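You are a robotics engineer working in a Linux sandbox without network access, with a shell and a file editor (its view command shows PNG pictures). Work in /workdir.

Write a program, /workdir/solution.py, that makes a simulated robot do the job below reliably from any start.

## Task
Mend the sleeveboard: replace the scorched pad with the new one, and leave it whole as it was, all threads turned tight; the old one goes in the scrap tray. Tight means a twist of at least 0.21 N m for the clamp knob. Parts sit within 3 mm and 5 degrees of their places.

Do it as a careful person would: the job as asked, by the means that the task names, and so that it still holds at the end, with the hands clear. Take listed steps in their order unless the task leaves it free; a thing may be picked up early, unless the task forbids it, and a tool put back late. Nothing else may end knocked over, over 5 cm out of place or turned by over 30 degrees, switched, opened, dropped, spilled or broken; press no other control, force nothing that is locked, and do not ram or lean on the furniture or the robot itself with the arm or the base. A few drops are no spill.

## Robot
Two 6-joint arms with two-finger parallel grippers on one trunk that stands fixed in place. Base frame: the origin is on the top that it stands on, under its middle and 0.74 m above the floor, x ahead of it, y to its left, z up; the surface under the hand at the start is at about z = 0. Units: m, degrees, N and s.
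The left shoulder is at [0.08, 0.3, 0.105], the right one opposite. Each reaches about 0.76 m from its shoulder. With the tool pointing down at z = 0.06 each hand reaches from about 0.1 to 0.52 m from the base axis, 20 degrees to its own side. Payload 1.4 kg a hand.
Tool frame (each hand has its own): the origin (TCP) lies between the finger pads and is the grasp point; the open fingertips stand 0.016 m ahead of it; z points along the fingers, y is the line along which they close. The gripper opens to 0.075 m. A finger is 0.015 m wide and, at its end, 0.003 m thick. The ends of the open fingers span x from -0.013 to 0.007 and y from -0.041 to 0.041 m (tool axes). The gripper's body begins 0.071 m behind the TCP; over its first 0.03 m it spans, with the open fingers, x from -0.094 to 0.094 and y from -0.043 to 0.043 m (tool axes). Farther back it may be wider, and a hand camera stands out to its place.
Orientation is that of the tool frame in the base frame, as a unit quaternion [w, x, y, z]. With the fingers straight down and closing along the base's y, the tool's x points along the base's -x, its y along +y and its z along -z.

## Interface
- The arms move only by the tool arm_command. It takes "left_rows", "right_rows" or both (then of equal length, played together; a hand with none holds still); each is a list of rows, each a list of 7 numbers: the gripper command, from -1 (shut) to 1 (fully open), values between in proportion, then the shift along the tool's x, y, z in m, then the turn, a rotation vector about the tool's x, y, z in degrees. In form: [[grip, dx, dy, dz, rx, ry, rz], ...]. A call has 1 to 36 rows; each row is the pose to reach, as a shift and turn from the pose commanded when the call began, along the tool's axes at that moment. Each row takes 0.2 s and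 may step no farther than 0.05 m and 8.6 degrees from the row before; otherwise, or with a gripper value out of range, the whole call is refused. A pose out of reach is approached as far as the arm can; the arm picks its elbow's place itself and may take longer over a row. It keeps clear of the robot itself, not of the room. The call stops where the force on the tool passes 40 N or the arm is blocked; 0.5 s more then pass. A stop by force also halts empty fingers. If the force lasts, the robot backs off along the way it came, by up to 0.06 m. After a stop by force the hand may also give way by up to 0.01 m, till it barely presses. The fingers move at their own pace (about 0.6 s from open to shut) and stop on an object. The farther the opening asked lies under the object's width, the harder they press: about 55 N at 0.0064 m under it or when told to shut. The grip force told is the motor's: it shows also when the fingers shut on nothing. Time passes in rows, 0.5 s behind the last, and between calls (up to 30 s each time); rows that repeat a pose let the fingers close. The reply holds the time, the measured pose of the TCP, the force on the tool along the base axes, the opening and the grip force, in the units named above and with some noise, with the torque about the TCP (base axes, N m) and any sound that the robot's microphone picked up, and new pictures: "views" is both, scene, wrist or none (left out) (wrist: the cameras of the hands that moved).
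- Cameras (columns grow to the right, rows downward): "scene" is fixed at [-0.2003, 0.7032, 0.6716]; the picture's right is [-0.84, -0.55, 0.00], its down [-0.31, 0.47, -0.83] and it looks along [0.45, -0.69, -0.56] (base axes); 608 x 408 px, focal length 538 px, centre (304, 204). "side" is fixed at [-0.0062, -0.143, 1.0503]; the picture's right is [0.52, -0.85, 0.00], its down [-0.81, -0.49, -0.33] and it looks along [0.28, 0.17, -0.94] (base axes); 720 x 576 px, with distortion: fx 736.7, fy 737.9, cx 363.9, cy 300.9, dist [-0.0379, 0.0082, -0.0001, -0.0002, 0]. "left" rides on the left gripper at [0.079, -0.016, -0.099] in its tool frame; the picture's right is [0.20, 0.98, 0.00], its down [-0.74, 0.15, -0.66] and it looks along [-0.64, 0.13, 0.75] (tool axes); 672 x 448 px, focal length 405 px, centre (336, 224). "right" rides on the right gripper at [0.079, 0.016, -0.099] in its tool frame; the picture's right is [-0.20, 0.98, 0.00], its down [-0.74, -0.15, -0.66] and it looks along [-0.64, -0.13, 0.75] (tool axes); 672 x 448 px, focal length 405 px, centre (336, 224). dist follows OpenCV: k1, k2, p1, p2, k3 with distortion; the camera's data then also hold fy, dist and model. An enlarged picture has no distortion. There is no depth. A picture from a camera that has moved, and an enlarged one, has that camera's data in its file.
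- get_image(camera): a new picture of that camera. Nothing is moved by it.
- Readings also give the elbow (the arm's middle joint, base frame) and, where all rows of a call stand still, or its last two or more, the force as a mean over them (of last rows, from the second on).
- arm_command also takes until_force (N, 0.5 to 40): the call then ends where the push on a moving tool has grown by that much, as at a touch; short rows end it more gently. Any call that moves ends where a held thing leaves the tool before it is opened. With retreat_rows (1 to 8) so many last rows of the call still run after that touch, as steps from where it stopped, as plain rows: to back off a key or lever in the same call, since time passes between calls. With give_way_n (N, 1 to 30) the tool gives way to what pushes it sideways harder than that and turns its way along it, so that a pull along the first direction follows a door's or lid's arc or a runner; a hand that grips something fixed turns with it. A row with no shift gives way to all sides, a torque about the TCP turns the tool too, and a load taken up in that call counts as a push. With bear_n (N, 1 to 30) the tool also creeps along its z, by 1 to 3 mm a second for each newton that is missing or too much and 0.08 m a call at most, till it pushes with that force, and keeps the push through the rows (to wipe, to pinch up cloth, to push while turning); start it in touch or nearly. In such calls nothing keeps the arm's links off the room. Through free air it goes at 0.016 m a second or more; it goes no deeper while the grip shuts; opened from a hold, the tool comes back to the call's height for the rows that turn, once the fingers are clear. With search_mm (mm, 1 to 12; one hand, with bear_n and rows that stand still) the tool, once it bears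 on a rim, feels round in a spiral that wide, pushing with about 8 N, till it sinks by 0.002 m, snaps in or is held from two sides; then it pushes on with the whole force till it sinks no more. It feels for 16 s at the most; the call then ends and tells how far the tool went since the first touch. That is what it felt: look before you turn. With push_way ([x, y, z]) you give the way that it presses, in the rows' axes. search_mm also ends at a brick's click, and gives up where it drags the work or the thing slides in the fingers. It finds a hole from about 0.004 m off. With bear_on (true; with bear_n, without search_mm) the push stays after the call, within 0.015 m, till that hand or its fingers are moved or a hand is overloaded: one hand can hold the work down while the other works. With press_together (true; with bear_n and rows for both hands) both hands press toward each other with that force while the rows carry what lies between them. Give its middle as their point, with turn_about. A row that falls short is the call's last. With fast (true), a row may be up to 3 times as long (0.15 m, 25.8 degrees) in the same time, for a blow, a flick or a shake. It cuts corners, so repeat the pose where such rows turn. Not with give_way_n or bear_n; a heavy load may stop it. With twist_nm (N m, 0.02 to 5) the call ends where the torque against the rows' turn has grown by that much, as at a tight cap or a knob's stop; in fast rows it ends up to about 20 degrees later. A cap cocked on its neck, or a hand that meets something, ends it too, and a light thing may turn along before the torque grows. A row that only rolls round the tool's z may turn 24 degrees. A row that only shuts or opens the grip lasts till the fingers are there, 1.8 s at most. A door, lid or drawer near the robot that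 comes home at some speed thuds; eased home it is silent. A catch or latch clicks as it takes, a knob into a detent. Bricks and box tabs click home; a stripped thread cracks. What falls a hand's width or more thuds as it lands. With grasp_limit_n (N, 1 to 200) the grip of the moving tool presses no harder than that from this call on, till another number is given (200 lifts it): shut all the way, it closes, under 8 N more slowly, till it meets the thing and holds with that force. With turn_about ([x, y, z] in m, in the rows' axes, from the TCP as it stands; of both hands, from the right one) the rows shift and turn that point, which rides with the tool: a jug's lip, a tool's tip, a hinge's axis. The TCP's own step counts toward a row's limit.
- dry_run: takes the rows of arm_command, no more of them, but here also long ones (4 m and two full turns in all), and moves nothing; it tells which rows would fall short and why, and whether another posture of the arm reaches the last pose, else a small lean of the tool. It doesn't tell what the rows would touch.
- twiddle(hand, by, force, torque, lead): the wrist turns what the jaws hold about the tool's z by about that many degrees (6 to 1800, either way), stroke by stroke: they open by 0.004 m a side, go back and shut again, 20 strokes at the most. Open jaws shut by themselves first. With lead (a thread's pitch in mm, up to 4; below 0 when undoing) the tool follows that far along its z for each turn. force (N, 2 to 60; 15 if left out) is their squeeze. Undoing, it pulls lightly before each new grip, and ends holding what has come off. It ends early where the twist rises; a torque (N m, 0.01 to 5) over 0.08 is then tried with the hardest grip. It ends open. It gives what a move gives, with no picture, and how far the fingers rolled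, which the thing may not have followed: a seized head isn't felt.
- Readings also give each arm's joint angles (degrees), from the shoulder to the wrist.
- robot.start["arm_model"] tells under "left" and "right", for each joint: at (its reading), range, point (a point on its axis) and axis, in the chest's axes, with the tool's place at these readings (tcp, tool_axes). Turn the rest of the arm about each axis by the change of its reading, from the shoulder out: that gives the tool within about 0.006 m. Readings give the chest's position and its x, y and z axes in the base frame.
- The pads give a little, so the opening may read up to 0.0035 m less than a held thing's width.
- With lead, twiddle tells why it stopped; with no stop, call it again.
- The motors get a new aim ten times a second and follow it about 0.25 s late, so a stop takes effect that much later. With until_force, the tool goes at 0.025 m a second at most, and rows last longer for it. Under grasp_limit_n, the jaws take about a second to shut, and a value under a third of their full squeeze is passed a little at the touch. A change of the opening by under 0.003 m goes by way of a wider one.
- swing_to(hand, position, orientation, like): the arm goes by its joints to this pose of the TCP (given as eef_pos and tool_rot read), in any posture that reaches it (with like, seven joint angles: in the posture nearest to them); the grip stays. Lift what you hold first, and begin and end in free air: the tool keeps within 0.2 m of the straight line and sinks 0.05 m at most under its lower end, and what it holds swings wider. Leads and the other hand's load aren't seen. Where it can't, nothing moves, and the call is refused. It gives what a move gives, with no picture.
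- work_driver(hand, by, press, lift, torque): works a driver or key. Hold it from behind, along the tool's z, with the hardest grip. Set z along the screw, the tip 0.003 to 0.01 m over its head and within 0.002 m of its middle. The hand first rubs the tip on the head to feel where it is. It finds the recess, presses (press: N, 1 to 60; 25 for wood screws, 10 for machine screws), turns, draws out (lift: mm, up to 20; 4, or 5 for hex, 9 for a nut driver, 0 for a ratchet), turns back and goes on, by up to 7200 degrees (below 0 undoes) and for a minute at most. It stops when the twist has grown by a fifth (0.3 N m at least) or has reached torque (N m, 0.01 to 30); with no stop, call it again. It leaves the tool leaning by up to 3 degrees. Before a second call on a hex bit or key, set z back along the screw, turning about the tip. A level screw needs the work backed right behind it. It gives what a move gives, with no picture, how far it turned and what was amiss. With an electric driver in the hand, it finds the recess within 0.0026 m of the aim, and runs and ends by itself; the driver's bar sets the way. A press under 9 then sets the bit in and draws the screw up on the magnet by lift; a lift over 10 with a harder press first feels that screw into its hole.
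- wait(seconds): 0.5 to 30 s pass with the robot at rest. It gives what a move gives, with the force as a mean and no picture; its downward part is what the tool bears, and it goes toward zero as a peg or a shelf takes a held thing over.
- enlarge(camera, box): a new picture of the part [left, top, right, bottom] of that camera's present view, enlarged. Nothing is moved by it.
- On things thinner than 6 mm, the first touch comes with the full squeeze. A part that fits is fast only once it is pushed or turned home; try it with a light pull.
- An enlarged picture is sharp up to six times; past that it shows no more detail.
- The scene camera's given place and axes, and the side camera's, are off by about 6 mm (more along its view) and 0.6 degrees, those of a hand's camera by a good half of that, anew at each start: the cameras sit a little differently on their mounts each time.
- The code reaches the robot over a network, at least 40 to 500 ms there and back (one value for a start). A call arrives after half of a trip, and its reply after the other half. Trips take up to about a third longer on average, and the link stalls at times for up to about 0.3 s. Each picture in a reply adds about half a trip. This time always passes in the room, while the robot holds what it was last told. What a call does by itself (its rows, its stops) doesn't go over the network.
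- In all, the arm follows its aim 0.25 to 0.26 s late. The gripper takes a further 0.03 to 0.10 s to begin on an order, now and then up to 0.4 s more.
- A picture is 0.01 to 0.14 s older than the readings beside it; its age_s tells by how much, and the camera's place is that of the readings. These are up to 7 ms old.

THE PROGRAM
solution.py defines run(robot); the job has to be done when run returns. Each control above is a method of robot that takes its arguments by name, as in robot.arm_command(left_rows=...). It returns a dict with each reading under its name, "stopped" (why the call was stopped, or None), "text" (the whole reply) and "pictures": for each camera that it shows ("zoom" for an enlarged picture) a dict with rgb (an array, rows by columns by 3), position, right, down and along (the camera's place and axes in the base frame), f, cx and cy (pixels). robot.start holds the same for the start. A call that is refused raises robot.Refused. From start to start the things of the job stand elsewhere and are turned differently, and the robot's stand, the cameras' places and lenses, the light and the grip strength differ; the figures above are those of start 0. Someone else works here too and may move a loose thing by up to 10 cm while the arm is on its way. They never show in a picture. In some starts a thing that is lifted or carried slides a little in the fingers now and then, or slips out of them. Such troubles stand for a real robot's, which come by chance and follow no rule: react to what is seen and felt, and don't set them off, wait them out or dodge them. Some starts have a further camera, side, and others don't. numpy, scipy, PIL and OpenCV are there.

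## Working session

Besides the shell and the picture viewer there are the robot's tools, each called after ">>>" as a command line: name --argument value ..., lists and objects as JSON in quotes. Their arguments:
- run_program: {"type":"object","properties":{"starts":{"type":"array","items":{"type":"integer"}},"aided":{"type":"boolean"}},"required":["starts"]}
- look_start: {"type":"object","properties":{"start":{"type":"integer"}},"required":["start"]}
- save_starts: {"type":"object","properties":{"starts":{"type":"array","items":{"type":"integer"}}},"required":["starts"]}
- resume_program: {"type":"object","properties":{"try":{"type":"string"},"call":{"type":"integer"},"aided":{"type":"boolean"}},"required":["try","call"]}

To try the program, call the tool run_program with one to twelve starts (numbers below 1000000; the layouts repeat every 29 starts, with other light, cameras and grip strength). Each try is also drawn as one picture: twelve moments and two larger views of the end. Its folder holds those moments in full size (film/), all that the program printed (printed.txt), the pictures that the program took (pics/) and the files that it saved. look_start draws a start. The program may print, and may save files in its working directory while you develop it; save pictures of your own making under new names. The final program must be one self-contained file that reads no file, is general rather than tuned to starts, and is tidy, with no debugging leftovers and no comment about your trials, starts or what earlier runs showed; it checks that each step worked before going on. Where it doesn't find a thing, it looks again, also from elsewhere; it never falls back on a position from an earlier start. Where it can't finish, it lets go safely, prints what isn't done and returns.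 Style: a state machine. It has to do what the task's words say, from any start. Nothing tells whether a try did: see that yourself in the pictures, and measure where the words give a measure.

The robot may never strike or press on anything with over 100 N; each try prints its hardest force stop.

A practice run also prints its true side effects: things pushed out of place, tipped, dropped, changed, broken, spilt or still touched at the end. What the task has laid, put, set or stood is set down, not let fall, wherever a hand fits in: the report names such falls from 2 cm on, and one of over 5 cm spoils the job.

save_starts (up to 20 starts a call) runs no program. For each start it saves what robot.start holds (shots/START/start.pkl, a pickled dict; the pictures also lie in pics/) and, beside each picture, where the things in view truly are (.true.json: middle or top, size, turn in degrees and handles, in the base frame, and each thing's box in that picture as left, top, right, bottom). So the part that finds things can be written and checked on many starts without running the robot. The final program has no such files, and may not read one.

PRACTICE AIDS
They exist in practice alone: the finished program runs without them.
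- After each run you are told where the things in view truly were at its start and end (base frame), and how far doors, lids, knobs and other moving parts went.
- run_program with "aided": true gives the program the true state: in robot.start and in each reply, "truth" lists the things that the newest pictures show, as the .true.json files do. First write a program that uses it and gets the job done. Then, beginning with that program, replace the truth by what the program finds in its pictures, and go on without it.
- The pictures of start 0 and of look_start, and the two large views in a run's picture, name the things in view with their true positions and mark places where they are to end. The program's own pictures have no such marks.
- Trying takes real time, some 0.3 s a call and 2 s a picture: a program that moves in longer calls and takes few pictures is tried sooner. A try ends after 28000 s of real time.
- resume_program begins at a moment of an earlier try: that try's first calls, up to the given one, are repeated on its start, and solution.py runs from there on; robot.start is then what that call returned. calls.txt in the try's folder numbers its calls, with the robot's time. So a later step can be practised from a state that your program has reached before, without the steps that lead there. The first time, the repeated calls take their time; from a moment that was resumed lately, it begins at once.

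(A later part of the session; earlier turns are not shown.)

```bash
cd /workdir && cat src/00_head.py src/10_geom.py src/20_vision.py
```

```text
"""Mend the sleeveboard: swap the scorched pad for the new one and clamp it down again.

Every part is found by fitting its outline to the camera pictures. The same fits calibrate the arms, whose motors
tell the place of the hand only roughly. A state machine (class Job) takes the board apart and builds it up again;
each state checks its result and names the state that follows.
"""
import itertools
from functools import partial

import cv2
import numpy as np
from scipy.spatial import ConvexHull
from scipy.spatial.transform import Rotation


# ---------------------------------------------------------------- poses (4 x 4 matrices, or stacks of them)

X, Y, Z = np.eye(3)
MM, DEG = 0.001, np.pi / 180


def rot(vector):
    vector = np.asarray(vector, float)
    return Rotation.from_rotvec(vector.reshape(-1, 3)).as_matrix().reshape(*vector.shape, 3)


def pose(place=(0, 0, 0), turn=np.eye(3)):
    T = np.zeros(np.broadcast_shapes(np.shape(place)[:-1], np.shape(turn)[:-2]) + (4, 4))
    T[..., :3, :3], T[..., :3, 3], T[..., 3, 3] = turn, place, 1
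    return T


def flat(x=0.0, y=0.0, z=0.0, yaw=0.0):
    return pose(np.stack(np.broadcast_arrays(x, y, z), -1), rot(np.multiply.outer(yaw, Z)))


def inv(T):
    back = np.swapaxes(T[..., :3, :3], -1, -2)
    return pose(-(back @ T[..., :3, 3:])[..., 0], back)


def twist(v):
    """The pose for a shift and a rotation vector."""
    return pose(v[..., :3], rot(v[..., 3:]))


def untwist(T):
    return np.concatenate([T[..., :3, 3], Rotation.from_matrix(T[..., :3, :3]).as_rotvec()], -1)


def adjoint(T):
    """Takes small twists from the frame T to the frame in which T is given."""
    A = np.kron(np.eye(2), T[:3, :3])
    A[:3, 3:] = np.cross(T[:3, 3], T[:3, :3].T).T
    return A


def carry(T, points):
    moved = np.asarray(points) @ np.swapaxes(T[..., :3, :3], -1, -2)
    return moved + (T[..., None, :3, 3] if T.ndim > 2 else T[:3, 3])


def shifted(T, by):
    return pose(T[..., :3, 3] + by, T[..., :3, :3])


def yaw_of(T):
    return np.arctan2(T[..., 1, 0], T[..., 0, 0])


def wrap(angle):
    return (angle + np.pi) % (2 * np.pi) - np.pi


def unit(v):
    return v / (np.linalg.norm(v, axis=-1, keepdims=True) + 1e-12)


def spread(shift, turn):
    """A twist's covariance from standard deviations in mm and degrees, each one number or one an axis."""
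    return np.diag(np.r_[np.ones(3) * shift * MM, np.ones(3) * turn * DEG] ** 2)


# ---------------------------------------------------------------- the shapes of the things

STUDS = (0.07, 0.13)
BASE_TOP, WOOD_TOP, PAD_TOP, PLATE_TOP, STUD_TOP = 0.013, 0.085, 0.101, 0.113, 0.120
HOLE = 0.03
PITCH = 0.00125
TRAY_FLOOR = 0.004

# Each paint as log brightness, log red / green and log blue / green, compared with the table.
PAINTS = {"table": (0, 0, 0), "green": (-0.7, -0.1, -0.05), "wood": (-0.1, 0.25, -0.38), "cream": (0.05, 0.1, -0.3),
          "blue": (-0.15, -0.3, 0.2), "red": (-0.45, 0.85, 0.0), "black": (-1.0, 0, 0), "metal": (0, 0, 0)}
PAINT_NAMES = list(PAINTS)
OUTLINE, CREASE, MARK = range(3)


def arc(x, y, a, b, start, end, n):
    t = np.linspace(start, end, n) * DEG
    return np.c_[x + a * np.cos(t), y + b * np.sin(t)]


def disc(x, r, n=24):
    return arc(x, 0, r, r, 0, 360, n + 1)[:-1]


def slab(x0, x1, half, r):
    corners = [(x1 - r, half - r), (x0 + r, half - r), (x0 + r, r - half), (x1 - r, r - half)]
    return np.vstack([arc(x, y, r, r, 90 * k, 90 * k + 90, 5) for k, (x, y) in enumerate(corners)])


def tongue(x0, x1, half, nose, r):
    c, s = arc(0, 0, 1, 1, 0, 180, 33).T
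    tip = np.c_[x0 + nose * (1 - np.abs(s) ** 0.812), half * np.sign(c) * np.abs(c) ** 0.894]
    return np.vstack([arc(x1 - r, half - r, r, r, 0, 90, 3), tip, arc(x1 - r, r - half, r, r, 270, 360, 3)])


class Shape:
    """Convex solids, which hide what lies behind them, and points on their edges, which are sought in pictures."""

    def __init__(self):
        self.planes, self.paints, self.corners = [], [], []
        self.edges = np.zeros((0, 9))

    def solid(self, corners, paint):
        self.planes.append(np.unique(ConvexHull(corners).equations.round(7), axis=0))
        self.paints.append(PAINT_NAMES.index(paint))
        self.corners.append(corners)
        return self

    def add(self, other, T):
        points, along, solids = carry(T, other.edges[:, :3]), other.edges[:, 3:6] @ T[:3, :3].T, other.edges[:, 6]
        self.edges = np.vstack([self.edges, np.c_[points, along, solids + len(self.planes), other.edges[:, 7:]]])
        self.planes += [planes @ inv(T) for planes in other.planes]
        self.corners += [carry(T, corners) for corners in other.corners]
        self.paints += other.paints
        return self

    def line(self, points, kind, step, bevel=0.0):
        """Edge points of the last solid, as rows of place, direction, solid, kind and bevel."""
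        points = np.asarray(points, float)
        run = np.r_[0, np.cumsum(np.linalg.norm(np.diff(points, axis=0), axis=1))]
        n = max(1, round(run[-1] / step))
        at = (np.arange(n) + 0.5) * run[-1] / n
        along = lambda s: np.column_stack([np.interp(s, run, points[:, k]) for k in range(3)])
        tags = np.tile([len(self.planes) - 1, kind, bevel], (n, 1))
        self.edges = np.vstack([self.edges, np.c_[along(at), unit(along(at + step / 4) - along(at - step / 4)), tags]])
        return self

    def ring(self, outline, z, kind, step, bevel=0.0):
        return self.line(np.c_[np.vstack([outline, outline[:1]]), np.full(len(outline) + 1, z)], kind, step, bevel)

    def prism(self, outline, z0, z1, paint, step, top=OUTLINE, bevel=0.0, foot=True):
        self.solid(np.vstack([np.c_[outline, np.full(len(outline), z)] for z in (z0, z1)]), paint)
        self.ring(outline, z1, top, step, bevel)
        return self.ring(outline, z0, OUTLINE, step, bevel) if foot else self

    def holes(self, radius, z):
        for x in (-HOLE, HOLE):
            self.ring(disc(x, radius), z, MARK, 0.002)
        return self


def frame_shape():
    shape = Shape().prism(slab(-0.1601, 0.1601, 0.0451, 0.015), 0, BASE_TOP, "green", 0.006, bevel=0.0048)
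    shape.prism(slab(0.0507, 0.1495, 0.0192, 0.003), BASE_TOP, 0.0713, "wood", 0.006)
    shape.prism(tongue(-0.1435, 0.1541, 0.0227, 0.165, 0.004), 0.0713, WOOD_TOP, "wood", 0.004, bevel=0.0012)
    for x in STUDS:
        shape.prism(disc(x, 0.004, 16), WOOD_TOP, 0.1185, "metal", 0.002, foot=False)
        for side in (-0.004, 0.004):
            shape.line([(x, side, 0.110), (x, side, 0.118)], OUTLINE, 0.003)
        shape.prism(disc(x, 0.003, 16), 0.1185, STUD_TOP, "metal", 0.002, top=CREASE, foot=False)
    return shape


def pad_shape(paint):
    """The origin of a pad, as of the plate, lies on its underside, midway between the holes."""
    outline = tongue(-0.25, 0.0552, 0.0281, 0.17, 0.004)
    return Shape().prism(outline, 0, 0.016, paint, 0.004, CREASE, bevel=0.0005).holes(0.0047, 0.016)


def plate_shape():
    return Shape().prism(slab(-0.0519, 0.0519, 0.0219, 0.006), 0, 0.012, "metal", 0.003, CREASE, 0.0004).holes(0.0047, 0.012)


def knob_shape():
    shape = Shape().prism(disc(0, 0.016), 0, 0.0107, "black", 0.002, bevel=0.0012)
    shape.prism(disc(0, 0.0153), 0.0107, 0.0147, "black", 0.002, foot=False)
    return shape.prism(disc(0, 0.009), 0.0147, 0.0178, "black", 0.002, foot=False)


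FINGER = np.array([(5.2, 0, 15.9), (5.2, 2.9, 15.9), (5.7, 7.4, -11.4), (5.6, 21.6, -45), (5.6, 28, -70), (5.6, 0, -70),
                   (-7, 0, 15.5), (-54.9, 2.8, -38), (-75, 4, -70), (-33.7, 0.8, -16), (-55, 28, -70)]) * MM


def fingers_shape(opening):
    """Both fingers and the gripper's body, in the tool frame."""
    shape = Shape()
    for side in (-1, 1):
        v = (FINGER + Y * opening / 2) * (1, side, 1)
        root = v[0] + Z * (v[2, 2] - v[0, 2])
        shape.solid(np.vstack([v[[0, 1, 2, 6, 9]], root]), "black")
        shape.line(v[[0, 1, 2]], OUTLINE, 0.001).line(v[[0, 6, 9]], OUTLINE, 0.001)
        shape.solid(np.vstack([v[[2, 3, 4, 5, 7, 8, 9, 10]], root]), "black")
        shape.line(v[[2, 3]], OUTLINE, 0.002).line(v[[9, 7]], OUTLINE, 0.002)
    return shape.solid(np.array([(x, y, z) for x in (-0.094, 0.02) for y in (-0.05, 0.05) for z in (-0.1, -0.071)]), "black")


def hollow_tray():
    shape = Shape().prism(slab(-0.178, 0.178, 0.052, 0.012), 0, TRAY_FLOOR, "red", 0.1)
    for x0, x1, y0, y1 in ((-0.176, 0.176, 0.05, 0.054), (0.176, 0.18, -0.05, 0.05)):
        for side in (-1, 1):
            shape.solid(np.array([(side * x, side * y, z) for x in (x0, x1) for y in (y0, y1) for z in (0, 0.0245)]), "red")
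    return shape


KNOBS, PADS = ("first knob", "second knob"), ("old pad", "new pad")
SMALL = ("plate", *KNOBS)
SHAPES = {"frame": frame_shape(), "old pad": pad_shape("cream"), "new pad": pad_shape("blue"), "plate": plate_shape(),
          "tray": Shape().prism(slab(-0.18, 0.18, 0.0543, 0.012), 0, 0.0245, "red", 0.006, bevel=0.0035),
          **dict.fromkeys(KNOBS, knob_shape())}
BODIES = {**SHAPES, "tray": hollow_tray()}


# ---------------------------------------------------------------- fitting shapes to pictures

SCATTER = np.array([0.3, 0.07, 0.08])


def paint_contrasts():
    """For each pair of paints, the colour weights that give 1 across an edge between them; 0 if they look alike."""
    colours = np.array(list(PAINTS.values()))
    weights = np.zeros((len(colours), len(colours), 3))
    for i, inner in enumerate(colours):
        for j, outer in enumerate(colours):
            shiny = "metal" in (PAINT_NAMES[i], PAINT_NAMES[j])
            step = (outer - inner) / SCATTER * (0.6 if shiny else 1, 1, 1)
            if np.linalg.norm(step) > 1.95:
                weights[i, j] = step / SCATTER / (step @ ((outer - inner) / SCATTER))
    return weights


CONTRAST = paint_contrasts()
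ANY_CONTRAST = np.array([2.5, 3.0, 3.0])


class Picture:
    """A camera picture without distortion, with the camera's pose as the robot tells it."""

    def __init__(self, data):
        rgb = np.ascontiguousarray(data["rgb"])
        self.f, self.centre = float(data["f"]), np.array([data["cx"], data["cy"]]) - 0.5
        if data.get("dist") is not None:
            lens = lambda fy: np.array([[self.f, 0, self.centre[0]], [0, fy, self.centre[1]], [0, 0, 1]])
            rgb = cv2.undistort(rgb, lens(data.get("fy", self.f)), np.asarray(data["dist"], float), None, lens(self.f))
        axes = Rotation.from_matrix(np.array([data[k] for k in ("right", "down", "along")]).T).as_matrix()
        self.told = pose(data["position"], axes)
        self.rgb = rgb.astype(np.float32)
        self.size = np.array(rgb.shape[1::-1])
        logs = np.log(self.rgb + 0.1 * np.percentile(self.rgb, 75) + 2)
        self.colour = np.dstack([logs.mean(2), logs[..., 0] - logs[..., 1], logs[..., 2] - logs[..., 1]]).astype(np.float32)

    def pixels(self, points):
        return points[..., :2] / np.maximum(points[..., 2:], 1e-3) * self.f + self.centre

    def rays(self, pixels):
        return np.concatenate([(pixels - self.centre) / self.f, np.ones_like(pixels[..., :1])], -1)

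    def shows(self, pixels, margin=3):
        return np.all((pixels > margin) & (pixels < self.size - 1 - margin), axis=-1)

    def slopes(self, blur):
        """The colour's steps along the columns and the rows, after blurring."""
        soft = cv2.GaussianBlur(self.colour, (0, 0), blur)
        return [cv2.Sobel(soft, -1, dx, 1 - dx, scale=blur * 2.5 / 8) for dx in (1, 0)]


def sample(image, pixels):
    pixels = pixels.astype(np.float32)
    return cv2.remap(image, pixels[..., 0], pixels[..., 1], cv2.INTER_LINEAR, borderMode=cv2.BORDER_REPLICATE)


def cast(rays, scene):
    """What each ray from the camera meets first: depth, thing, solid and paint. The scene lists (shape, pose)."""
    depth = np.full(len(rays), np.inf)
    hit = np.tile([-1, -1, 0], (len(rays), 1))
    for thing, (shape, T) in enumerate(scene):
        eye, way = inv(T)[:3, 3], rays @ T[:3, :3]
        for solid, planes in enumerate(shape.planes):
            rate = way @ planes[:, :3].T
            t = -(planes[:, :3] @ eye + planes[:, 3]) / np.where(np.abs(rate) < 1e-12, 1e-12, rate)
            enter, leave = np.where(rate < 0, t, 0).max(1), np.where(rate >= 0, t, np.inf).min(1)
            first = (enter < leave) & (enter < depth) & (enter > 0)
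            depth[first], hit[first] = enter[first], (thing, solid, shape.paints[solid])
    return depth, hit[:, 0], hit[:, 1], hit[:, 2]


class Edges:
    """The edge points of a shape that a picture should show, and how they move with a twist of the shape."""

    def __init__(self, picture, shape, T, others, margin=4.0):
        rows = shape.edges
        points, along = carry(T, rows[:, :3]), rows[:, 3:6] @ T[:3, :3].T
        pixels = picture.pixels(points)
        keep = picture.shows(pixels) & (points[:, 2] > 0.03)
        rows, points, along, pixels = rows[keep], points[keep], along[keep], pixels[keep]
        across = unit(np.cross(points, along))
        normal = unit(across[:, :2])
        n, own, kind = len(rows), rows[:, 6].astype(int), rows[:, 7]
        probes = pixels + np.array([-1.5, 1.5, -margin, margin])[:, None, None] * normal
        depth, thing, solid, paint = (a.reshape(4, n) for a in cast(picture.rays(probes.reshape(-1, 2)), [(shape, T), *others]))
        mine = (thing == 0) & (solid == own)
        inner = np.array(shape.paints)[own]
        outer = np.where(mine[0], paint[1], paint[0])
        hidden = ((depth < points[:, 2] - 0.004 - 2 * margin * points[:, 2] / picture.f) & ~mine).any(0)
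        outline = (mine[0] != mine[1]) & (outer != inner) | (mine[0] != mine[1]) & (inner == PAINT_NAMES.index("metal"))
        within = mine[0] & mine[1] & (kind != OUTLINE) & (points @ T[:3, 2] < 0)
        keep = ~hidden & (outline & (kind != MARK) | within)
        normal = normal * np.where(mine[0], 1, -1)[:, None]
        upright = np.abs(across @ T[:3, 2])
        bevel = rows[:, 8] * (upright + np.sqrt(np.maximum(0, 1 - upright ** 2)) - 1) * picture.f / points[:, 2]
        weights = np.where(outline[:, None], CONTRAST[inner, outer], 0)
        self.pixels, self.normal = (pixels - bevel[:, None] * normal)[keep], normal[keep]
        self.weights, self.rows, points = weights[keep], rows[keep], points[keep]
        self.signed = self.weights.any(1)
        self.n = len(points)
        lens = np.zeros((self.n, 2, 3))
        lens[:, 0, 0] = lens[:, 1, 1] = 1
        lens[:, :, 2] = -points[:, :2] / points[:, 2:]
        shift = lens @ T[:3, :3] * (picture.f / points[:, 2])[:, None, None]
        self.flow = np.concatenate([shift, np.cross(self.rows[:, None, :3], shift)], 2)
        self.rate = np.einsum("ni,nij->nj", self.normal, self.flow)

    def response(self, steps):
        """How much the colour steps (point, try, colour) look like the expected edges; about 1 for a full one."""
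        return np.where(self.signed[:, None], np.maximum(0, np.einsum("ntc,nc->nt", steps, self.weights)),
                        np.linalg.norm(steps * ANY_CONTRAST, axis=2))

    def rate_twists(self, slopes, twists):
        pixels = self.pixels[:, None] + np.swapaxes(self.flow @ twists.T, 1, 2)
        steps = sum(sample(slopes[k], pixels) * self.normal[:, None, None, k] for k in (0, 1))
        return saturate(self.response(steps), 0.4).mean(0)

    def candidates(self, picture, reach):
        """Edges in the picture along each point's normal: their offsets in pixels and their strengths."""
        offsets = np.arange(-reach - 3, reach + 3.1, 0.5)
        side = self.normal[:, ::-1] * (1, -1)
        lines = self.pixels[:, None] + offsets[:, None] * self.normal[:, None]
        kernel = np.arange(-7, 8) * np.exp(-0.5 * (np.arange(-7, 8) / 2.0) ** 2)
        kernel = (kernel / kernel[8:].sum()).astype(np.float32)[None]

        def steps(image):
            profile = sum(sample(image, lines + k * side[:, None]) for k in (-1.2, 0, 1.2)) / 3
            return cv2.filter2D(profile, -1, kernel, borderType=cv2.BORDER_REPLICATE)

        response = self.response(steps(picture.colour))
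        mid = response[:, 1:-1]
        peak = (mid > response[:, :-2]) & (mid >= response[:, 2:]) & (np.abs(offsets[1:-1]) <= reach)
        best = np.argsort(-(mid * peak), axis=1)[:, :4]
        strength = np.take_along_axis(mid * peak, best, 1)
        plain = np.linalg.norm(steps(picture.rgb), axis=2)
        window = np.clip(best[..., None] + 1 + np.arange(-3, 4), 0, len(offsets) - 1)
        mass = np.take_along_axis(plain[:, None], window, 2) ** 4 + 1e-9
        where = (offsets[window] * mass).sum(2) / mass.sum(2)
        return where, saturate(strength, 0.25) * (0.3 + 0.7 * strength / (strength[:, :1] + 1e-9))


def saturate(response, half):
    return response ** 2 / (response ** 2 + half ** 2)


class Fit:
    """A pose in the camera's frame, the information that the picture gave on it, and the share of edges found."""

    def __init__(self, T, information=None, pull=None, share=0.0, n=0):
        self.T, self.information, self.pull, self.share, self.n = T, information, pull, share, n


def refine(picture, shape, T, guess, cov, others, schedule):
    """Draws the shape to the nearest edges, more narrowly from round to round."""
    prior = np.linalg.inv(cov)
    for widths in schedule:
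        edges = Edges(picture, shape, T, others)
        if edges.n < 12:
            return Fit(T)
        where, strength = edges.candidates(picture, 2.5 * widths[0] + 1)
        trust = min(1.0, 60 / edges.n)
        away, step = untwist(inv(guess) @ T), np.zeros(6)
        for width in np.repeat(widths, 3):
            miss = where - (edges.rate @ step)[:, None]
            like = strength * np.exp(-0.5 * (miss / width) ** 2)
            weight = like / (like.sum(1, keepdims=True) + 0.15)
            scale = trust / max(0.6, 0.6 * width) ** 2
            information = scale * (edges.rate.T * weight.sum(1)) @ edges.rate
            pull = scale * edges.rate.T @ (weight * where).sum(1)
            step = np.linalg.solve(information + prior, pull - prior @ away)
        T = T @ twist(step)
    miss = where - (edges.rate @ step)[:, None]
    share = np.minimum(1, 1.5 * strength * np.exp(-0.5 * (miss / 1.2) ** 2)).max(1).mean()
    fit = Fit(T, information, pull - information @ step, share, edges.n)
    fit.edges, fit.miss, fit.weight = edges, miss, weight
    return fit


def fit_shape(picture, shape, guess, cov, others=()):
    """The pose of a shape near a guess with that covariance: a random search, then the best tries are refined."""
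    edges = Edges(picture, shape, guess, others, margin=8.0)
    if edges.n < 12:
        return Fit(guess)
    random = np.random.default_rng(0)
    root = np.linalg.cholesky(cov)
    doubt = np.sqrt(np.mean(np.sum((edges.rate @ root) ** 2, axis=1)))
    starts = [np.zeros(6)]
    if doubt > 1.5:
        tries = random.normal(size=(int(np.clip(30 * doubt ** 2, 300, 3000)), 6)) * 1.3
        for blur in (np.clip(doubt / 4, 2, 5), 2.5, 1.5):
            score = edges.rate_twists(picture.slopes(blur), tries @ root.T) - 0.002 * (tries ** 2).sum(1)
            best = tries[np.argsort(-score)[:40]]
            nudge = np.linalg.inv(np.eye(6) + (edges.rate @ root).T @ (edges.rate @ root) / edges.n / (0.7 * blur) ** 2)
            tries = np.vstack([best, np.repeat(best, 20, 0) + random.normal(size=(800, 6)) @ np.linalg.cholesky(nudge).T * 0.6])
        starts = []
        for v in best @ root.T:
            if len(starts) < 3 and all(np.sqrt(np.mean((edges.rate @ (v - s)) ** 2)) > 3 for s in starts):
                starts.append(v)
    fits = [refine(picture, shape, guess @ twist(v), guess, cov, others, [(3, 2), (2, 1.3), (1.3, 0.9)]) for v in starts]
    strain = lambda fit: np.sum(np.linalg.solve(root, untwist(inv(guess) @ fit.T)) ** 2)
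    return max(fits, key=lambda fit: fit.share * min(1, fit.n / edges.n) ** 0.5 - 0.003 * strain(fit))
```

```bash
cd /workdir && cat src/30_chain.py src/40_world.py src/50_arm.py
```

```text
# ---------------------------------------------------------------- kinematics

class Chain:
    """An arm's joints: one about the vertical, three about parallel level axes, and two that cross in the wrist.

    Places in the plane of the arm are complex numbers: outward + 1j * upward.
    """

    def __init__(self, model, chest):
        joints = [k for k, (low, high) in enumerate(model["range"]) if high > low]
        self.at, self.limits = np.array(model["at"])[joints] * DEG, np.array(model["range"])[joints].T * DEG
        points, axes = np.array(model["point"])[joints] + chest, unit(np.array(model["axis"])[joints])
        self.foot, self.level = points[0] * (1, 1, 0), unit(axes[1] * (1, 1, 0))
        self.out = np.cross(self.level, Z)
        self.signs = np.sign(np.r_[axes[0] @ Z, axes[1:4] @ self.level, 1, 1])
        self.nod = unit(axes[4] - self.level * (axes[4] @ self.level))
        self.roll = unit(axes[5] - self.nod * (axes[5] @ self.nod))
        wrist = points[5] + self.roll * ((points[4] - points[5]) @ self.roll)
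        self.links = np.diff(np.r_[0, (np.vstack([points[1:4], wrist]) - self.foot) @ (self.out + 1j * Z)])
        self.turn = Rotation.from_matrix(np.array(model["tool_axes"]).T).as_matrix()
        self.wrist = self.turn.T @ (wrist - model["tcp"] - chest)

    def bones(self, q):
        """The places of shoulder, elbow, forearm's end and wrist."""
        d = (q - self.at) * self.signs
        pitch = np.cumsum(d[..., :4], -1) - d[..., :1]
        places = np.cumsum(self.links * np.exp(-1j * pitch), -1)[..., None]
        return self.foot + places.real * (rot(d[..., :1] * Z) @ self.out)[..., None, :] + places.imag * Z

    def tool(self, q):
        d = (q - self.at) * self.signs
        turn = rot(d[..., :1] * Z) @ rot(d[..., 1:4].sum(-1, keepdims=True) * self.level)
        turn = turn @ rot(d[..., 4:5] * self.nod) @ rot(d[..., 5:] * self.roll) @ self.turn
        return pose(self.bones(q)[..., 3, :] - turn @ self.wrist, turn)

    def joints(self, T):
        """The joint angles for a tool pose; where it is too far, the elbow is straight and thus out of its range."""
        turn = T[..., :3, :3] @ self.turn.T
        wrist = T[..., :3, 3] + T[..., :3, :3] @ self.wrist - self.foot
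        swing = np.angle(wrist @ (self.out + 1j * self.level))
        turn = rot(-swing[..., None] * Z) @ turn
        plane, hand = self.out + 1j * Z, np.sign(self.nod @ np.cross(self.level, self.roll))
        pitch = -np.angle(hand * np.cross(self.level, turn @ self.roll) @ plane / (self.nod @ plane))
        base, upper, fore, last = self.links
        span = np.hypot(wrist[..., 0], wrist[..., 1]) + 1j * wrist[..., 2] - last * np.exp(-1j * pitch) - base
        bend = -np.arccos(np.clip((abs(span) ** 2 - abs(upper) ** 2 - abs(fore) ** 2) / (2 * abs(upper * fore)), -1, 1))
        shoulder = -np.angle(span / (abs(upper) + abs(fore) * np.exp(1j * bend)) / upper)
        elbow = np.angle(fore / upper) - bend
        turn = rot(-pitch[..., None] * self.level) @ turn
        nod = np.angle(turn @ self.roll @ (self.roll + 1j * np.cross(self.nod, self.roll)))
        roll = -np.angle(self.nod @ turn @ (self.nod + 1j * np.cross(self.roll, self.nod)))
        return self.at + self.signs * np.stack([swing, shoulder, elbow, pitch - shoulder - elbow, nod, roll], -1)

    def room(self, q):
        """How far the joint that is nearest to an end of its range stays from it."""
        return np.minimum(q - self.limits[0], self.limits[1] - q).min(-1)


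# ---------------------------------------------------------------- what is known

JOINT_OFFSET = np.diag((np.array([1.3, 1.3, 1.2, 1.6, 2.2, 4.0]) * DEG) ** 2)
JOINT_DRIFT = np.diag((np.array([0.12, 0.1, 0.1, 0.18, 0.2, 0.18]) * DEG) ** 2)
LOST = "lost"


class World:
    """A Kalman filter over the errors of the arms' feet and joints, and the poses of cameras and things.

    Each camera and thing has a parent that carries it: a hand, another thing, None for the table, or LOST.
    """

    def __init__(self):
        self.x, self.P = np.zeros(0), np.zeros((0, 0))
        self.slots, self.parents, self.bases, self.arms = {}, {}, {}, {}
        self.renew("trunk", spread(6, np.array([0.5, 1.2, 2])))

    def renew(self, key, cov):
        if key not in self.slots:
            self.slots[key] = slice(len(self.x), len(self.x) + 6)
            self.x, self.P = np.pad(self.x, (0, 6)), np.pad(self.P, (0, 6))
        slot = self.slots[key]
        self.x[slot] = self.P[slot] = self.P[:, slot] = 0
        self.P[slot, slot] = cov

    def add_arm(self, arm):
        self.arms[arm.side] = arm
        self.renew((arm.side, "foot"), spread(3, 0.35))
        self.renew((arm.side, "offset"), JOINT_OFFSET)
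        self.renew((arm.side, "drift"), JOINT_DRIFT)

    def put(self, name, parent, T, cov):
        self.parents[name], self.bases[name] = parent, T
        self.renew(name, cov)

    def forget(self, name):
        """The thing is no longer known to be anywhere; its place stays that where it was last."""
        self.put(name, LOST, self.place(name), spread(1, 1))

    def known(self, name):
        return name is None or name in self.arms or name in self.parents and self.known(self.parents[name])

    def things(self):
        return [name for name in SHAPES if self.known(name)]

    def children(self, parent):
        return [name for name in SHAPES if self.parents.get(name, LOST) == parent]

    def joint_error(self, side, x):
        return x[..., self.slots[side, "offset"]] + x[..., self.slots[side, "drift"]]

    def stand(self, side, x):
        """Takes poses from where an arm's model has its foot to where that truly stands."""
        foot = pose(self.arms[side].chain.foot)
        return twist(x[..., self.slots["trunk"]]) @ foot @ twist(x[..., self.slots[side, "foot"]]) @ inv(foot)

    def drift(self, side, travel):
        """The part of the joint errors that depends on the posture fades as the arm moves on."""
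        slot, kept = self.slots[side, "drift"], np.exp(-travel / (20 * DEG))
        self.x[slot] *= kept
        self.P[slot] *= kept
        self.P[:, slot] *= kept
        self.P[slot, slot] += (1 - kept ** 2) * JOINT_DRIFT

    def local(self, name, x=None):
        return self.bases[name] @ twist((self.x if x is None else x)[..., self.slots[name]])

    def place(self, name, x=None):
        x = self.x if x is None else x
        if name in (None, LOST):
            return np.eye(4)
        if name in self.arms:
            arm = self.arms[name]
            return self.stand(name, x) @ arm.chain.tool(arm.q + arm.slack + self.joint_error(name, x))
        return self.place(self.parents[name], x) @ self.local(name, x)

    def between(self, a, b):
        """The pose of b in the frame of a, and how it changes with the filter's state."""
        xs = self.x + 1e-5 * np.eye(len(self.x) + 1, len(self.x), -1)
        T = inv(self.place(a, xs)) @ self.place(b, xs)
        return T[0], untwist(inv(T[0]) @ T[1:]).T / 1e-5

    def doubt(self, name):
        """The standard deviations of a pose in its parent's frame."""
        return np.sqrt(np.diag(self.P)[self.slots[name]])

    def doubt_between(self, a, b):
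        """The standard deviation of the level place of b as seen from a."""
        H = self.between(a, b)[1][:2]
        return np.sqrt(np.trace(H @ self.P @ H.T))

    def observe(self, a, b, T, information, pull=0.0, noise=0.0):
        """Takes in that b stands at T in the frame of a; pull is the slope that the evidence still has there."""
        before = self.x
        for _ in range(3):
            guess, H = self.between(a, b)
            gain = self.P @ H.T @ np.linalg.inv(np.eye(6) + information @ (H @ self.P @ H.T + noise))
            self.x = before + gain @ (information @ (untwist(inv(guess) @ T) + H @ (self.x - before)) + pull)
        self.P = self.P - gain @ information @ H @ self.P
        self.P = (self.P + self.P.T) / 2

    def attach(self, name, parent):
        self.bases[name], H = self.between(parent, name)
        change = np.eye(len(self.x))
        change[self.slots[name]] = H
        self.P = change @ self.P @ change.T
        self.x[self.slots[name]], self.parents[name] = 0, parent

    def loosen(self, name, cov):
        self.P[self.slots[name], self.slots[name]] += cov


# ---------------------------------------------------------------- moving an arm

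OPEN = 0.075
DOWN = pose(turn=np.diag([-1.0, 1.0, -1.0]))
BACKLASH = np.array([0.17, 0, 0, 0, 0, 0]) * DEG
FRICTION = np.array([0.25, 0.48, 0.45, 0.36, 0.26, 0.33]) * DEG


class Trouble(Exception):
    """A step did not give what it should."""


class Arm:
    """Moves one arm through true joint angles, making up for the joints' offsets, friction and backlash."""

    def __init__(self, robot, world, side):
        self.robot, self.world, self.side = robot, world, side
        self.outward = 1 if side == "left" else -1
        self.chain = Chain(robot.start["arm_model"][side], np.array(robot.start["chest position"]))
        self.q = self.aim = self.chain.joints(self.reading(robot.start))
        self.slack, self.sag, self.friction = np.zeros(6), np.zeros(6), FRICTION
        self.grip = 1.0
        world.add_arm(self)
        self.note(robot.start)

    def reading(self, reply):
        turn = Rotation.from_quat(np.roll(reply[self.side + "_tool_rot"], -1))
        return pose(reply[self.side + "_eef_pos"], turn.as_matrix())

    def note(self, reply, passed=()):
        """Takes in a reply's readings; passed are the motor angles on the way there."""
        q = self.chain.joints(self.reading(reply))
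        for step in np.diff([self.q, *passed, q], axis=0):
            self.slack = np.clip(self.slack - step, -BACKLASH, BACKLASH)
        self.world.drift(self.side, np.abs(q - self.q).max())
        self.q, self.opening = q, reply[self.side + "_opening"]
        self.force, self.torque = (np.array(reply[f"{self.side}_wrist_{key}"]) for key in ("force", "torque"))

    @property
    def error(self):
        return self.world.joint_error(self.side, self.world.x)

    @property
    def angles(self):
        return self.q + self.slack + self.error

    @property
    def tool(self):
        return self.world.place(self.side)

    @property
    def held(self):
        return next(iter(self.world.children(self.side)), None)

    @property
    def stand(self):
        return self.world.stand(self.side, self.world.x)

    def joints(self, T):
        return self.chain.joints(inv(self.stand) @ T)

    def tool_at(self, angles):
        return self.stand @ self.chain.tool(angles)

    def bones(self, angles):
        return carry(self.stand, self.chain.bones(angles))

    def room(self, angles):
        """The joints' ranges hold both for their true angles and for their readings."""
        return np.minimum(self.chain.room(angles), self.chain.room(angles - self.error))

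    def easy_lag(self, share=1.0):
        """The motors' lag behind their aim, without what goes into a push."""
        return self.sag + share * np.clip(self.aim - self.q - self.sag, -self.friction, self.friction)

    def play(self, path, free=True, **options):
        """Plays rows of true joint angles and tells whether they ran to their end.

        In free air the joints' sag and friction are learned anew. In touch they are kept, so that the push stays known.
        """
        for start in range(0, len(path), 35):
            part = path[start:start + 35]
            way, ways, last = np.zeros(6), [], self.angles
            for angles in part:
                moves = np.abs(angles - last) > 0.05 * DEG
                way, last = np.where(moves, np.sign(angles - last), way), np.where(moves, angles, last)
                ways.append(way)
            ways = np.array(ways)
            motors = part - self.error + np.where(ways, ways * BACKLASH, -self.slack)
            idle = self.aim - self.q if free else self.easy_lag()
            aims = motors + np.where(ways, self.sag + ways * self.friction, idle)
            aims = np.clip(aims, self.chain.limits[0] + 0.3 * DEG, self.chain.limits[1] - 0.3 * DEG)
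            if not self.send(np.vstack([aims, aims[-1]]), motors[:-1], **options):
                return False
            if free:
                miss = np.clip(self.aim - self.q - self.sag - way * self.friction, -0.8 * DEG, 0.8 * DEG) * np.abs(way)
                self.sag = self.sag + 0.6 * miss
                self.friction = np.clip(self.friction + 0.06 * way * miss, FRICTION / 2, FRICTION * 2)
        return True

    def send(self, aims, passed=(), **options):
        """Sends motor angles as rows, with more rows in between where a step would be too long."""
        longest = np.array([0.045, 8 * DEG]) * (3 if options.get("fast") else 1)
        ends = np.vstack([self.aim, aims])
        poses = self.chain.tool(ends)
        steps = np.linalg.norm(untwist(inv(poses[:-1]) @ poses[1:]).reshape(-1, 2, 3), axis=2)
        counts = (steps / longest).max(1).astype(int) + 1
        aims = np.vstack([np.linspace(a, b, n + 1)[1:] for a, b, n in zip(ends, ends[1:], counts)])
        for start in range(0, len(aims), 36):
            part = aims[start:start + 36]
            rows = untwist(inv(self.chain.tool(self.aim)) @ self.chain.tool(part)) / [1, 1, 1, DEG, DEG, DEG]
            rows = np.c_[np.full(len(rows), self.grip), rows].round(6)
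            reply = self.robot.arm_command(**{self.side + "_rows": rows.tolist()}, **options)
            self.stopped = reply["stopped"] or ("out of reach" in reply["text"] and "out of reach")
            self.note(reply, passed if not self.stopped and start + 36 >= len(aims) else ())
            self.aim = self.q if reply["stopped"] else self.q + self.sag if self.stopped else part[-1]
            if self.stopped:
                return False
        return True

    def pause(self):
        self.note(self.robot.wait(seconds=0.5))

    def ease(self):
        """Takes back the push with which the hand bears on something."""
        self.send((self.q + self.easy_lag(0.5))[None])

    def jaws(self, opening, limit=200):
        self.grip = float(np.clip(2 * opening / OPEN - 1, -1, 1))
        self.send(self.aim[None], grasp_limit_n=limit)

    def off(self, T):
        """How far the hand is from a pose; a turn counts by its effect a hand's width away."""
        miss = untwist(inv(self.tool) @ T)
        return np.linalg.norm(miss * [1, 1, 1, 0.06, 0.06, 0.06])

    def straight(self, T, step=0.012, free=True, **options):
        start = self.tool
        turn = untwist(inv(start) @ T)[3:]
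        n = int(max(np.linalg.norm(T[:3, 3] - start[:3, 3]) / step, np.linalg.norm(turn) / (6 * DEG), 1)) + 1
        share = np.linspace(0, 1, n + 1)[1:, None]
        poses = pose(start[:3, 3] + share * (T[:3, 3] - start[:3, 3]), start[:3, :3] @ rot(share * turn))
        return self.play(self.joints(poses), free, **options)

    def reach(self, T, within=0.0015, step=0.012):
        """Goes straight to a pose in free air and corrects until it is there."""
        if self.room(self.joints(T)) < -0.5 * DEG and within < 0.004:
            raise Trouble(f"the {self.side} arm's joints do not go that far")
        for attempt in range(6):
            if self.off(T) < within:
                return
            if attempt > 2 and self.off(T) > 0.008:
                break
            if not self.straight(T, step) and self.stopped != "out of reach":
                raise Trouble(f"the {self.side} arm was stopped: {self.stopped}")
        if self.off(T) > 3 * within + 0.003:
            raise Trouble(f"the {self.side} hand does not get to its place")
```

```bash
cd /workdir && cat src/60_eyes.py
```

```text
# ---------------------------------------------------------------- looking

CELL = 0.005
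GRID = np.stack(np.meshgrid(np.arange(-0.15, 0.75, CELL), np.arange(-0.8, 0.85, CELL)), -1)
BALL = unit(np.array([v for v in np.ndindex(3, 3, 3) if v != (1, 1, 1)]) - 1.0)[::2]
BALL = np.vstack([BALL, -BALL])
CAMERA_BOX = np.array([(x, y, z) for x in (0.02, 0.115) for y in (-0.04, 0.04) for z in (-0.135, -0.085)])
RESTING = spread(np.array([0, 0, 0.4]), np.array([0.1, 0.1, 0]))
ROUGH = spread(np.array([7, 7, 0.4]), np.array([0.1, 0.1, 4]))
PUSHED = spread(np.array([6, 6, 0]), np.array([0, 0, 3]))
SLID = spread(np.array([5, 0.5, 4]), np.array([0.5, 5, 0.5]))
LENGTHWISE = np.array([-1, 1, -2, 2, -3, 3, -4, 4, -5, 5]) * 0.018
PICTURE_NOISE = spread(0.15, 0.05)


def arm_shape(arm, angles):
    """The whole arm, in the base frame."""
    tool, shape = arm.tool_at(angles), Shape()
    bones = [arm.chain.foot, *arm.bones(angles), carry(tool, (arm.chain.wrist[0], 0, -0.12))]
    for a, b in zip(bones, bones[1:]):
        shape.solid(np.vstack([a + 0.048 * BALL, b + 0.048 * BALL]), "metal")
    return shape.solid(carry(tool, CAMERA_BOX), "black").add(fingers_shape(arm.opening), tool)


def in_hand(T, cov):
    """A covariance about the finger pads, as that of a thing at T in the tool frame."""
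    A = adjoint(inv(T) @ flat(z=0.009))
    return A @ cov @ A.T


def cells(points):
    return ((points[..., :2] - GRID[0, 0]) / CELL).round().astype(int)


def grow(image, by):
    size = 2 * round(by) + 1
    return cv2.dilate(image, cv2.getStructuringElement(cv2.MORPH_ELLIPSE, (size, size)))


def paint_evidence(colour, paint):
    """From 0 to 1, how clearly colours that are compared with the table's show a paint."""
    if paint == "metal":
        steps = [cv2.Sobel(colour, -1, dx, 1 - dx, scale=0.25) * ANY_CONTRAST for dx in (1, 0)]
        return saturate(np.sqrt(sum(step ** 2 for step in steps).sum(2)), 0.35).astype(np.float32)
    way, seen = PAINTS[paint] / SCATTER, colour / SCATTER
    along = seen @ unit(way)
    alike = np.clip((along / (np.linalg.norm(seen, axis=2) + 1e-6) - 0.6) / 0.2, 0, 1)
    return (alike * np.clip((along / np.linalg.norm(way) - 0.3) / 0.3, 0, 1)).astype(np.float32)


def template(shape, cell):
    """A shape from above, as layers of height, paint, points and weights; a ring round each layer counts against it."""
    reach = np.abs(np.vstack(shape.corners)[:, :2]).max(0) + 0.03
    points = np.stack(np.meshgrid(*(np.arange(-r, r, cell) for r in reach)), -1)
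    layers, covered = {}, False
    for k in np.argsort([-corners[:, 2].max() for corners in shape.corners]):
        top, planes = shape.corners[k][:, 2].max(), shape.planes[k]
        inside = (points @ planes[:, :2].T + (top - 0.0005) * planes[:, 2] + planes[:, 3]).max(2) < 0
        layer = layers.setdefault(PAINT_NAMES[shape.paints[k]], [top, False, False])
        layer[1:] = layer[1] | inside & ~np.array(covered), layer[2] | inside
        covered = covered | inside
    if len(layers) > 1:
        layers.pop("metal", None)
    for paint, (top, shown, inside) in layers.items():
        near, far = (grow(inside.astype(np.uint8), by / cell) > 0 for by in (0.010, 0.024))
        pro = shape.edges[shape.edges[:, 2] > top - 0.001, :2] if paint == "metal" else points[shown]
        contra = points[far & ~near]
        if len(pro) > 30:
            weights = np.r_[np.full(len(pro), 1 / len(pro)), np.full(len(contra), -0.6 / len(contra))]
            yield top, paint, np.vstack([pro, contra]), weights * (2 if top > 0.05 and paint != "black" else 1)


class View:
    """A picture that has just been taken."""

    def __init__(self, world, camera, data):
        self.world, self.camera, self.picture = world, camera + " camera", Picture(data)
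        if self.camera not in world.parents:
            parent = camera if camera in world.arms else None
            mount = inv(world.place(parent)) @ self.picture.told
            world.put(self.camera, parent, mount, spread(np.array([2.2, 2.2, 5]), 0.3) * (1 if parent else 6))
        self.robot = [(arm_shape(arm, arm.angles), arm.tool, arm.side) for arm in world.arms.values()]

    def scene(self, without=()):
        """The robot and the known things, as shapes with their poses in the camera's frame."""
        world, back = self.world, inv(self.world.place(self.camera))
        robot = [(shape, back @ world.place(side) @ inv(tool)) for shape, tool, side in self.robot]
        return robot + [(BODIES[name], back @ world.place(name)) for name in world.things() if name not in without]

    def uncovered(self, without=()):
        """The pixels that neither the robot nor a known thing covers."""
        mask = np.zeros(self.picture.size[::-1], np.uint8)
        for shape, T in self.scene(without):
            for corners in shape.corners:
                points = carry(T, corners)
                if points[:, 2].min() > 0.002:
                    pixels = np.clip(self.picture.pixels(points), -5000, 5000).astype(np.int32)
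                    cv2.fillConvexPoly(mask, cv2.convexHull(pixels), 1)
        if self.world.parents[self.camera]:
            mask[-len(mask) // 7:] = 1
        return 1 - grow(mask, 5).astype(np.float32)

    def from_above(self, image, grid, z):
        """An image of the picture's size laid onto a level grid; 0 where the picture does not reach."""
        points = carry(inv(self.world.place(self.camera)), np.dstack([grid, np.full(grid.shape[:2], z)]))
        pixels = self.picture.pixels(points)
        return (sample(image, pixels).T * (self.picture.shows(pixels) & (points[..., 2] > 0.03)).T).T

    def tinted(self, uncovered):
        """The picture's colours compared with the table's; None if too little of the table shows."""
        colour = cv2.GaussianBlur(self.picture.colour, (0, 0), 1.0)
        near = GRID[(np.abs(GRID[:, 0, 1]) < 0.6)][:, np.abs(GRID[0, :, 0] - 0.24) < 0.22]
        seen = self.from_above(colour, near, 0)[self.from_above(uncovered, near, 0) > 0.99]
        if len(seen) < 200:
            return None
        table = np.median(seen, 0)
        for _ in range(3):
            table = np.average(seen, 0, np.exp(-np.sum(((seen - table) / SCATTER) ** 2, 1)) + 1e-9)
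        return (colour - table).astype(np.float32)


class Eyes:
    """Takes pictures, finds and follows the things in them, and notes where the table is bare."""

    def __init__(self, robot, world):
        self.robot, self.world = robot, world
        self.fixed = [camera for camera in robot.start["pictures"] if camera not in world.arms]
        self.bare, self.seen = np.zeros((2, *GRID.shape[:2]), np.float32)
        self.finger_fits = dict.fromkeys(world.arms, 0)
        views = {camera: View(world, camera, data) for camera, data in robot.start["pictures"].items()}
        self.lenses = {camera: view.picture for camera, view in views.items()}
        for view in views.values():
            self.note_fingers(view)

    def view(self, camera):
        if camera in self.world.arms:
            self.world.arms[camera].pause()
        view = View(self.world, camera, self.robot.get_image(camera=camera)["pictures"][camera])
        self.note_fingers(view)
        return view

    def overviews(self):
        return [self.view(camera) for camera in self.fixed]

    def note_fingers(self, view):
        """The open fingers in a hand's picture tell how its camera sits."""
        side = self.world.parents[view.camera]
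        if side and self.finger_fits[side] < 4 and self.world.arms[side].opening > OPEN - 0.001:
            guess, H = self.world.between(view.camera, side)
            noise = spread(0.3, 0.15)
            fit = fit_shape(view.picture, fingers_shape(OPEN), guess, H @ self.world.P @ H.T + noise)
            if fit.share > 0.7:
                self.world.observe(view.camera, side, fit.T, fit.information, fit.pull, noise)
                self.finger_fits[side] += 1

    def note_table(self, view):
        uncovered = view.uncovered()
        colour = view.tinted(uncovered)
        if colour is not None:
            plain = (np.abs(colour - (-0.2, 0, 0)) < (0.6, 0.085, 0.095)).all(2) & (paint_evidence(colour, "metal") < 0.3)
            plain = 1 - grow((~plain & (uncovered > 0)).astype(np.uint8), 3).astype(np.float32)
            distance = np.linalg.norm(GRID - self.world.place(view.camera)[:2, 3], axis=2)
            weight = (view.from_above(uncovered, GRID, 0) > 0.99) * np.clip((0.55 - distance) / 0.3, 0, 1)
            self.bare += 0.4 * weight * (view.from_above(plain, GRID, 0) - self.bare)
            self.seen += 0.4 * weight * (1 - self.seen)

    def group(self, name):
        """A thing and the parts whose places on it are well known: their names and their joint shape."""
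        names, shape = [name], Shape().add(SHAPES[name], np.eye(4))
        for child in self.world.children(name):
            if self.world.doubt(child)[:3].max() < 0.3 * MM and (child in KNOBS or self.world.doubt(child)[5] < 0.2 * DEG):
                names.append(child)
                shape.add(SHAPES[child], self.world.local(child))
        return names, shape

    def track(self, view, name):
        """Follows a thing in a view: True if it is there, False if it is missing, None if the view can't tell."""
        world = self.world
        names, shape = self.group(name)
        others, parent = view.scene(names), world.parents[name]
        guess, H = world.between(view.camera, name)
        cov = H @ world.P @ H.T + PICTURE_NOISE
        if Edges(view.picture, shape, guess, others).n < 20:
            return None
        best = fit = fit_shape(view.picture, shape, guess, cov, others)
        loose = in_hand(world.local(name), SLID) if parent in world.arms else PUSHED
        for shift in (0, *LENGTHWISE) if parent != "frame" else ():
            if shift and (best.share > 0.86 or parent or name in SMALL):
                break
            moved = fit_shape(view.picture, shape, guess @ flat(shift), cov + loose, others)
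            enough = moved.share * moved.n > fit.share * fit.n + 3 if shift else moved.n > 0.7 * fit.n
            if enough and moved.share > max(0.6, best.share, fit.share + max(0.04, 10 / (moved.n + 1))):
                best, way = moved, shift
        if best is not fit:
            world.loosen(name, loose + spread(X * way / MM, 0))
            fit = best
        if fit.share < (0.35 if name in KNOBS and parent == "frame" else 0.55):
            return False
        world.observe(view.camera, name, fit.T, fit.information, fit.pull, PICTURE_NOISE)
        return True

    def candidates(self, views, name, z, around):
        """The places at height z where the colours in the views match a thing best."""
        names, shape = self.group(name)
        small = name in SMALL
        cell, grid = CELL, GRID
        if small:
            cell, steps = 0.0025, np.arange(-0.3, 0.3, 0.0025)
            grid = np.stack(np.meshgrid(steps, steps), -1) + around[:2]
        layers = list(template(shape, cell))
        maps = np.zeros((len(layers), *grid.shape[:2]), np.float32)
        for view in views:
            uncovered = view.uncovered([other for other in self.world.things() if other in names or z > 0 or not small])
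            colour = view.tinted(view.uncovered(names))
            for k, (top, paint, _, _) in enumerate(layers if colour is not None else ()):
                evidence = cv2.GaussianBlur(paint_evidence(colour, paint), (0, 0), 1.0)
                evidence = grow(evidence, 4) if paint == "blue" else evidence
                maps[k] += view.from_above(evidence * uncovered, grid, z + top)
        yaws = np.arange(0, 1 if name in KNOBS else 180 if name in ("plate", "tray") else 360, 5) * DEG
        scores = np.zeros((len(yaws), *grid.shape[:2]), np.float32)
        for score, yaw in zip(scores, yaws):
            for image, (_, _, points, weights) in zip(maps, layers):
                at = (points @ rot(Z * yaw)[:2, :2].T / cell).round().astype(int)
                half = np.abs(at).max(0)
                kernel = np.zeros(2 * half[::-1] + 1, np.float32)
                np.add.at(kernel, tuple((at + half).T[::-1]), weights)
                score += cv2.filter2D(image, -1, kernel, borderType=cv2.BORDER_CONSTANT)
        scores *= (grid[..., 0] > 0.02) & (grid[..., 0] < 0.58) & (np.abs(grid[..., 1]) < 0.68)
        for _ in range(4):
            k, row, column = np.unravel_index(scores.argmax(), scores.shape)
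            if scores.max() > 0.15:
                yield flat(*grid[row, column], z, yaws[k])
            near = np.linalg.norm(grid - grid[row, column], axis=2) < (0.015 if small else 0.16)
            scores[np.abs(wrap(yaws - yaws[k])) < 40 * DEG] *= ~near

    def proof(self, views, name):
        """How much the views speak for a thing near the place that it is given."""
        world, (names, shape), proof = self.world, self.group(name), 0
        for view in views:
            guess, H = world.between(view.camera, name)
            fit = fit_shape(view.picture, shape, guess, H @ world.P @ H.T + PICTURE_NOISE, view.scene(names))
            proof += max(0, fit.share - 0.55) * fit.n / len(SHAPES[name].edges)
        return proof

    def find(self, views, name, heights=(0.0,), hints=(), refuted=()):
        """Searches the views for a thing at these heights, and tries hints (pose, covariance); tells if it was found."""
        world, best = self.world, (0.04, None)
        world.forget(name)
        last = world.place(name)
        guesses = [(T, ROUGH) for z in heights for T in self.candidates(views, name, z, last[:3, 3])]
        for T, cov in [*hints, *guesses]:
            if name in ("plate", "tray") and abs(wrap(yaw_of(T) - yaw_of(last))) > np.pi / 2:
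                T = T @ flat(yaw=np.pi)
            world.put(name, None, T, cov)
            doubt = 1 + (name in SMALL) * np.sum((T - last)[:2, 3] ** 2) / 0.2 ** 2
            doubt *= 3 ** sum(np.linalg.norm((T - wrong)[:3, 3]) < 0.03 for wrong in refuted)
            best = max(best, (self.proof(views, name) / doubt, (T, cov)), key=lambda pair: pair[0])
        if best[1]:
            world.put(name, None, *best[1])
            if any([self.track(view, name) for view in views]):
                return True
        world.put(name, LOST, last, ROUGH)
        return False
```

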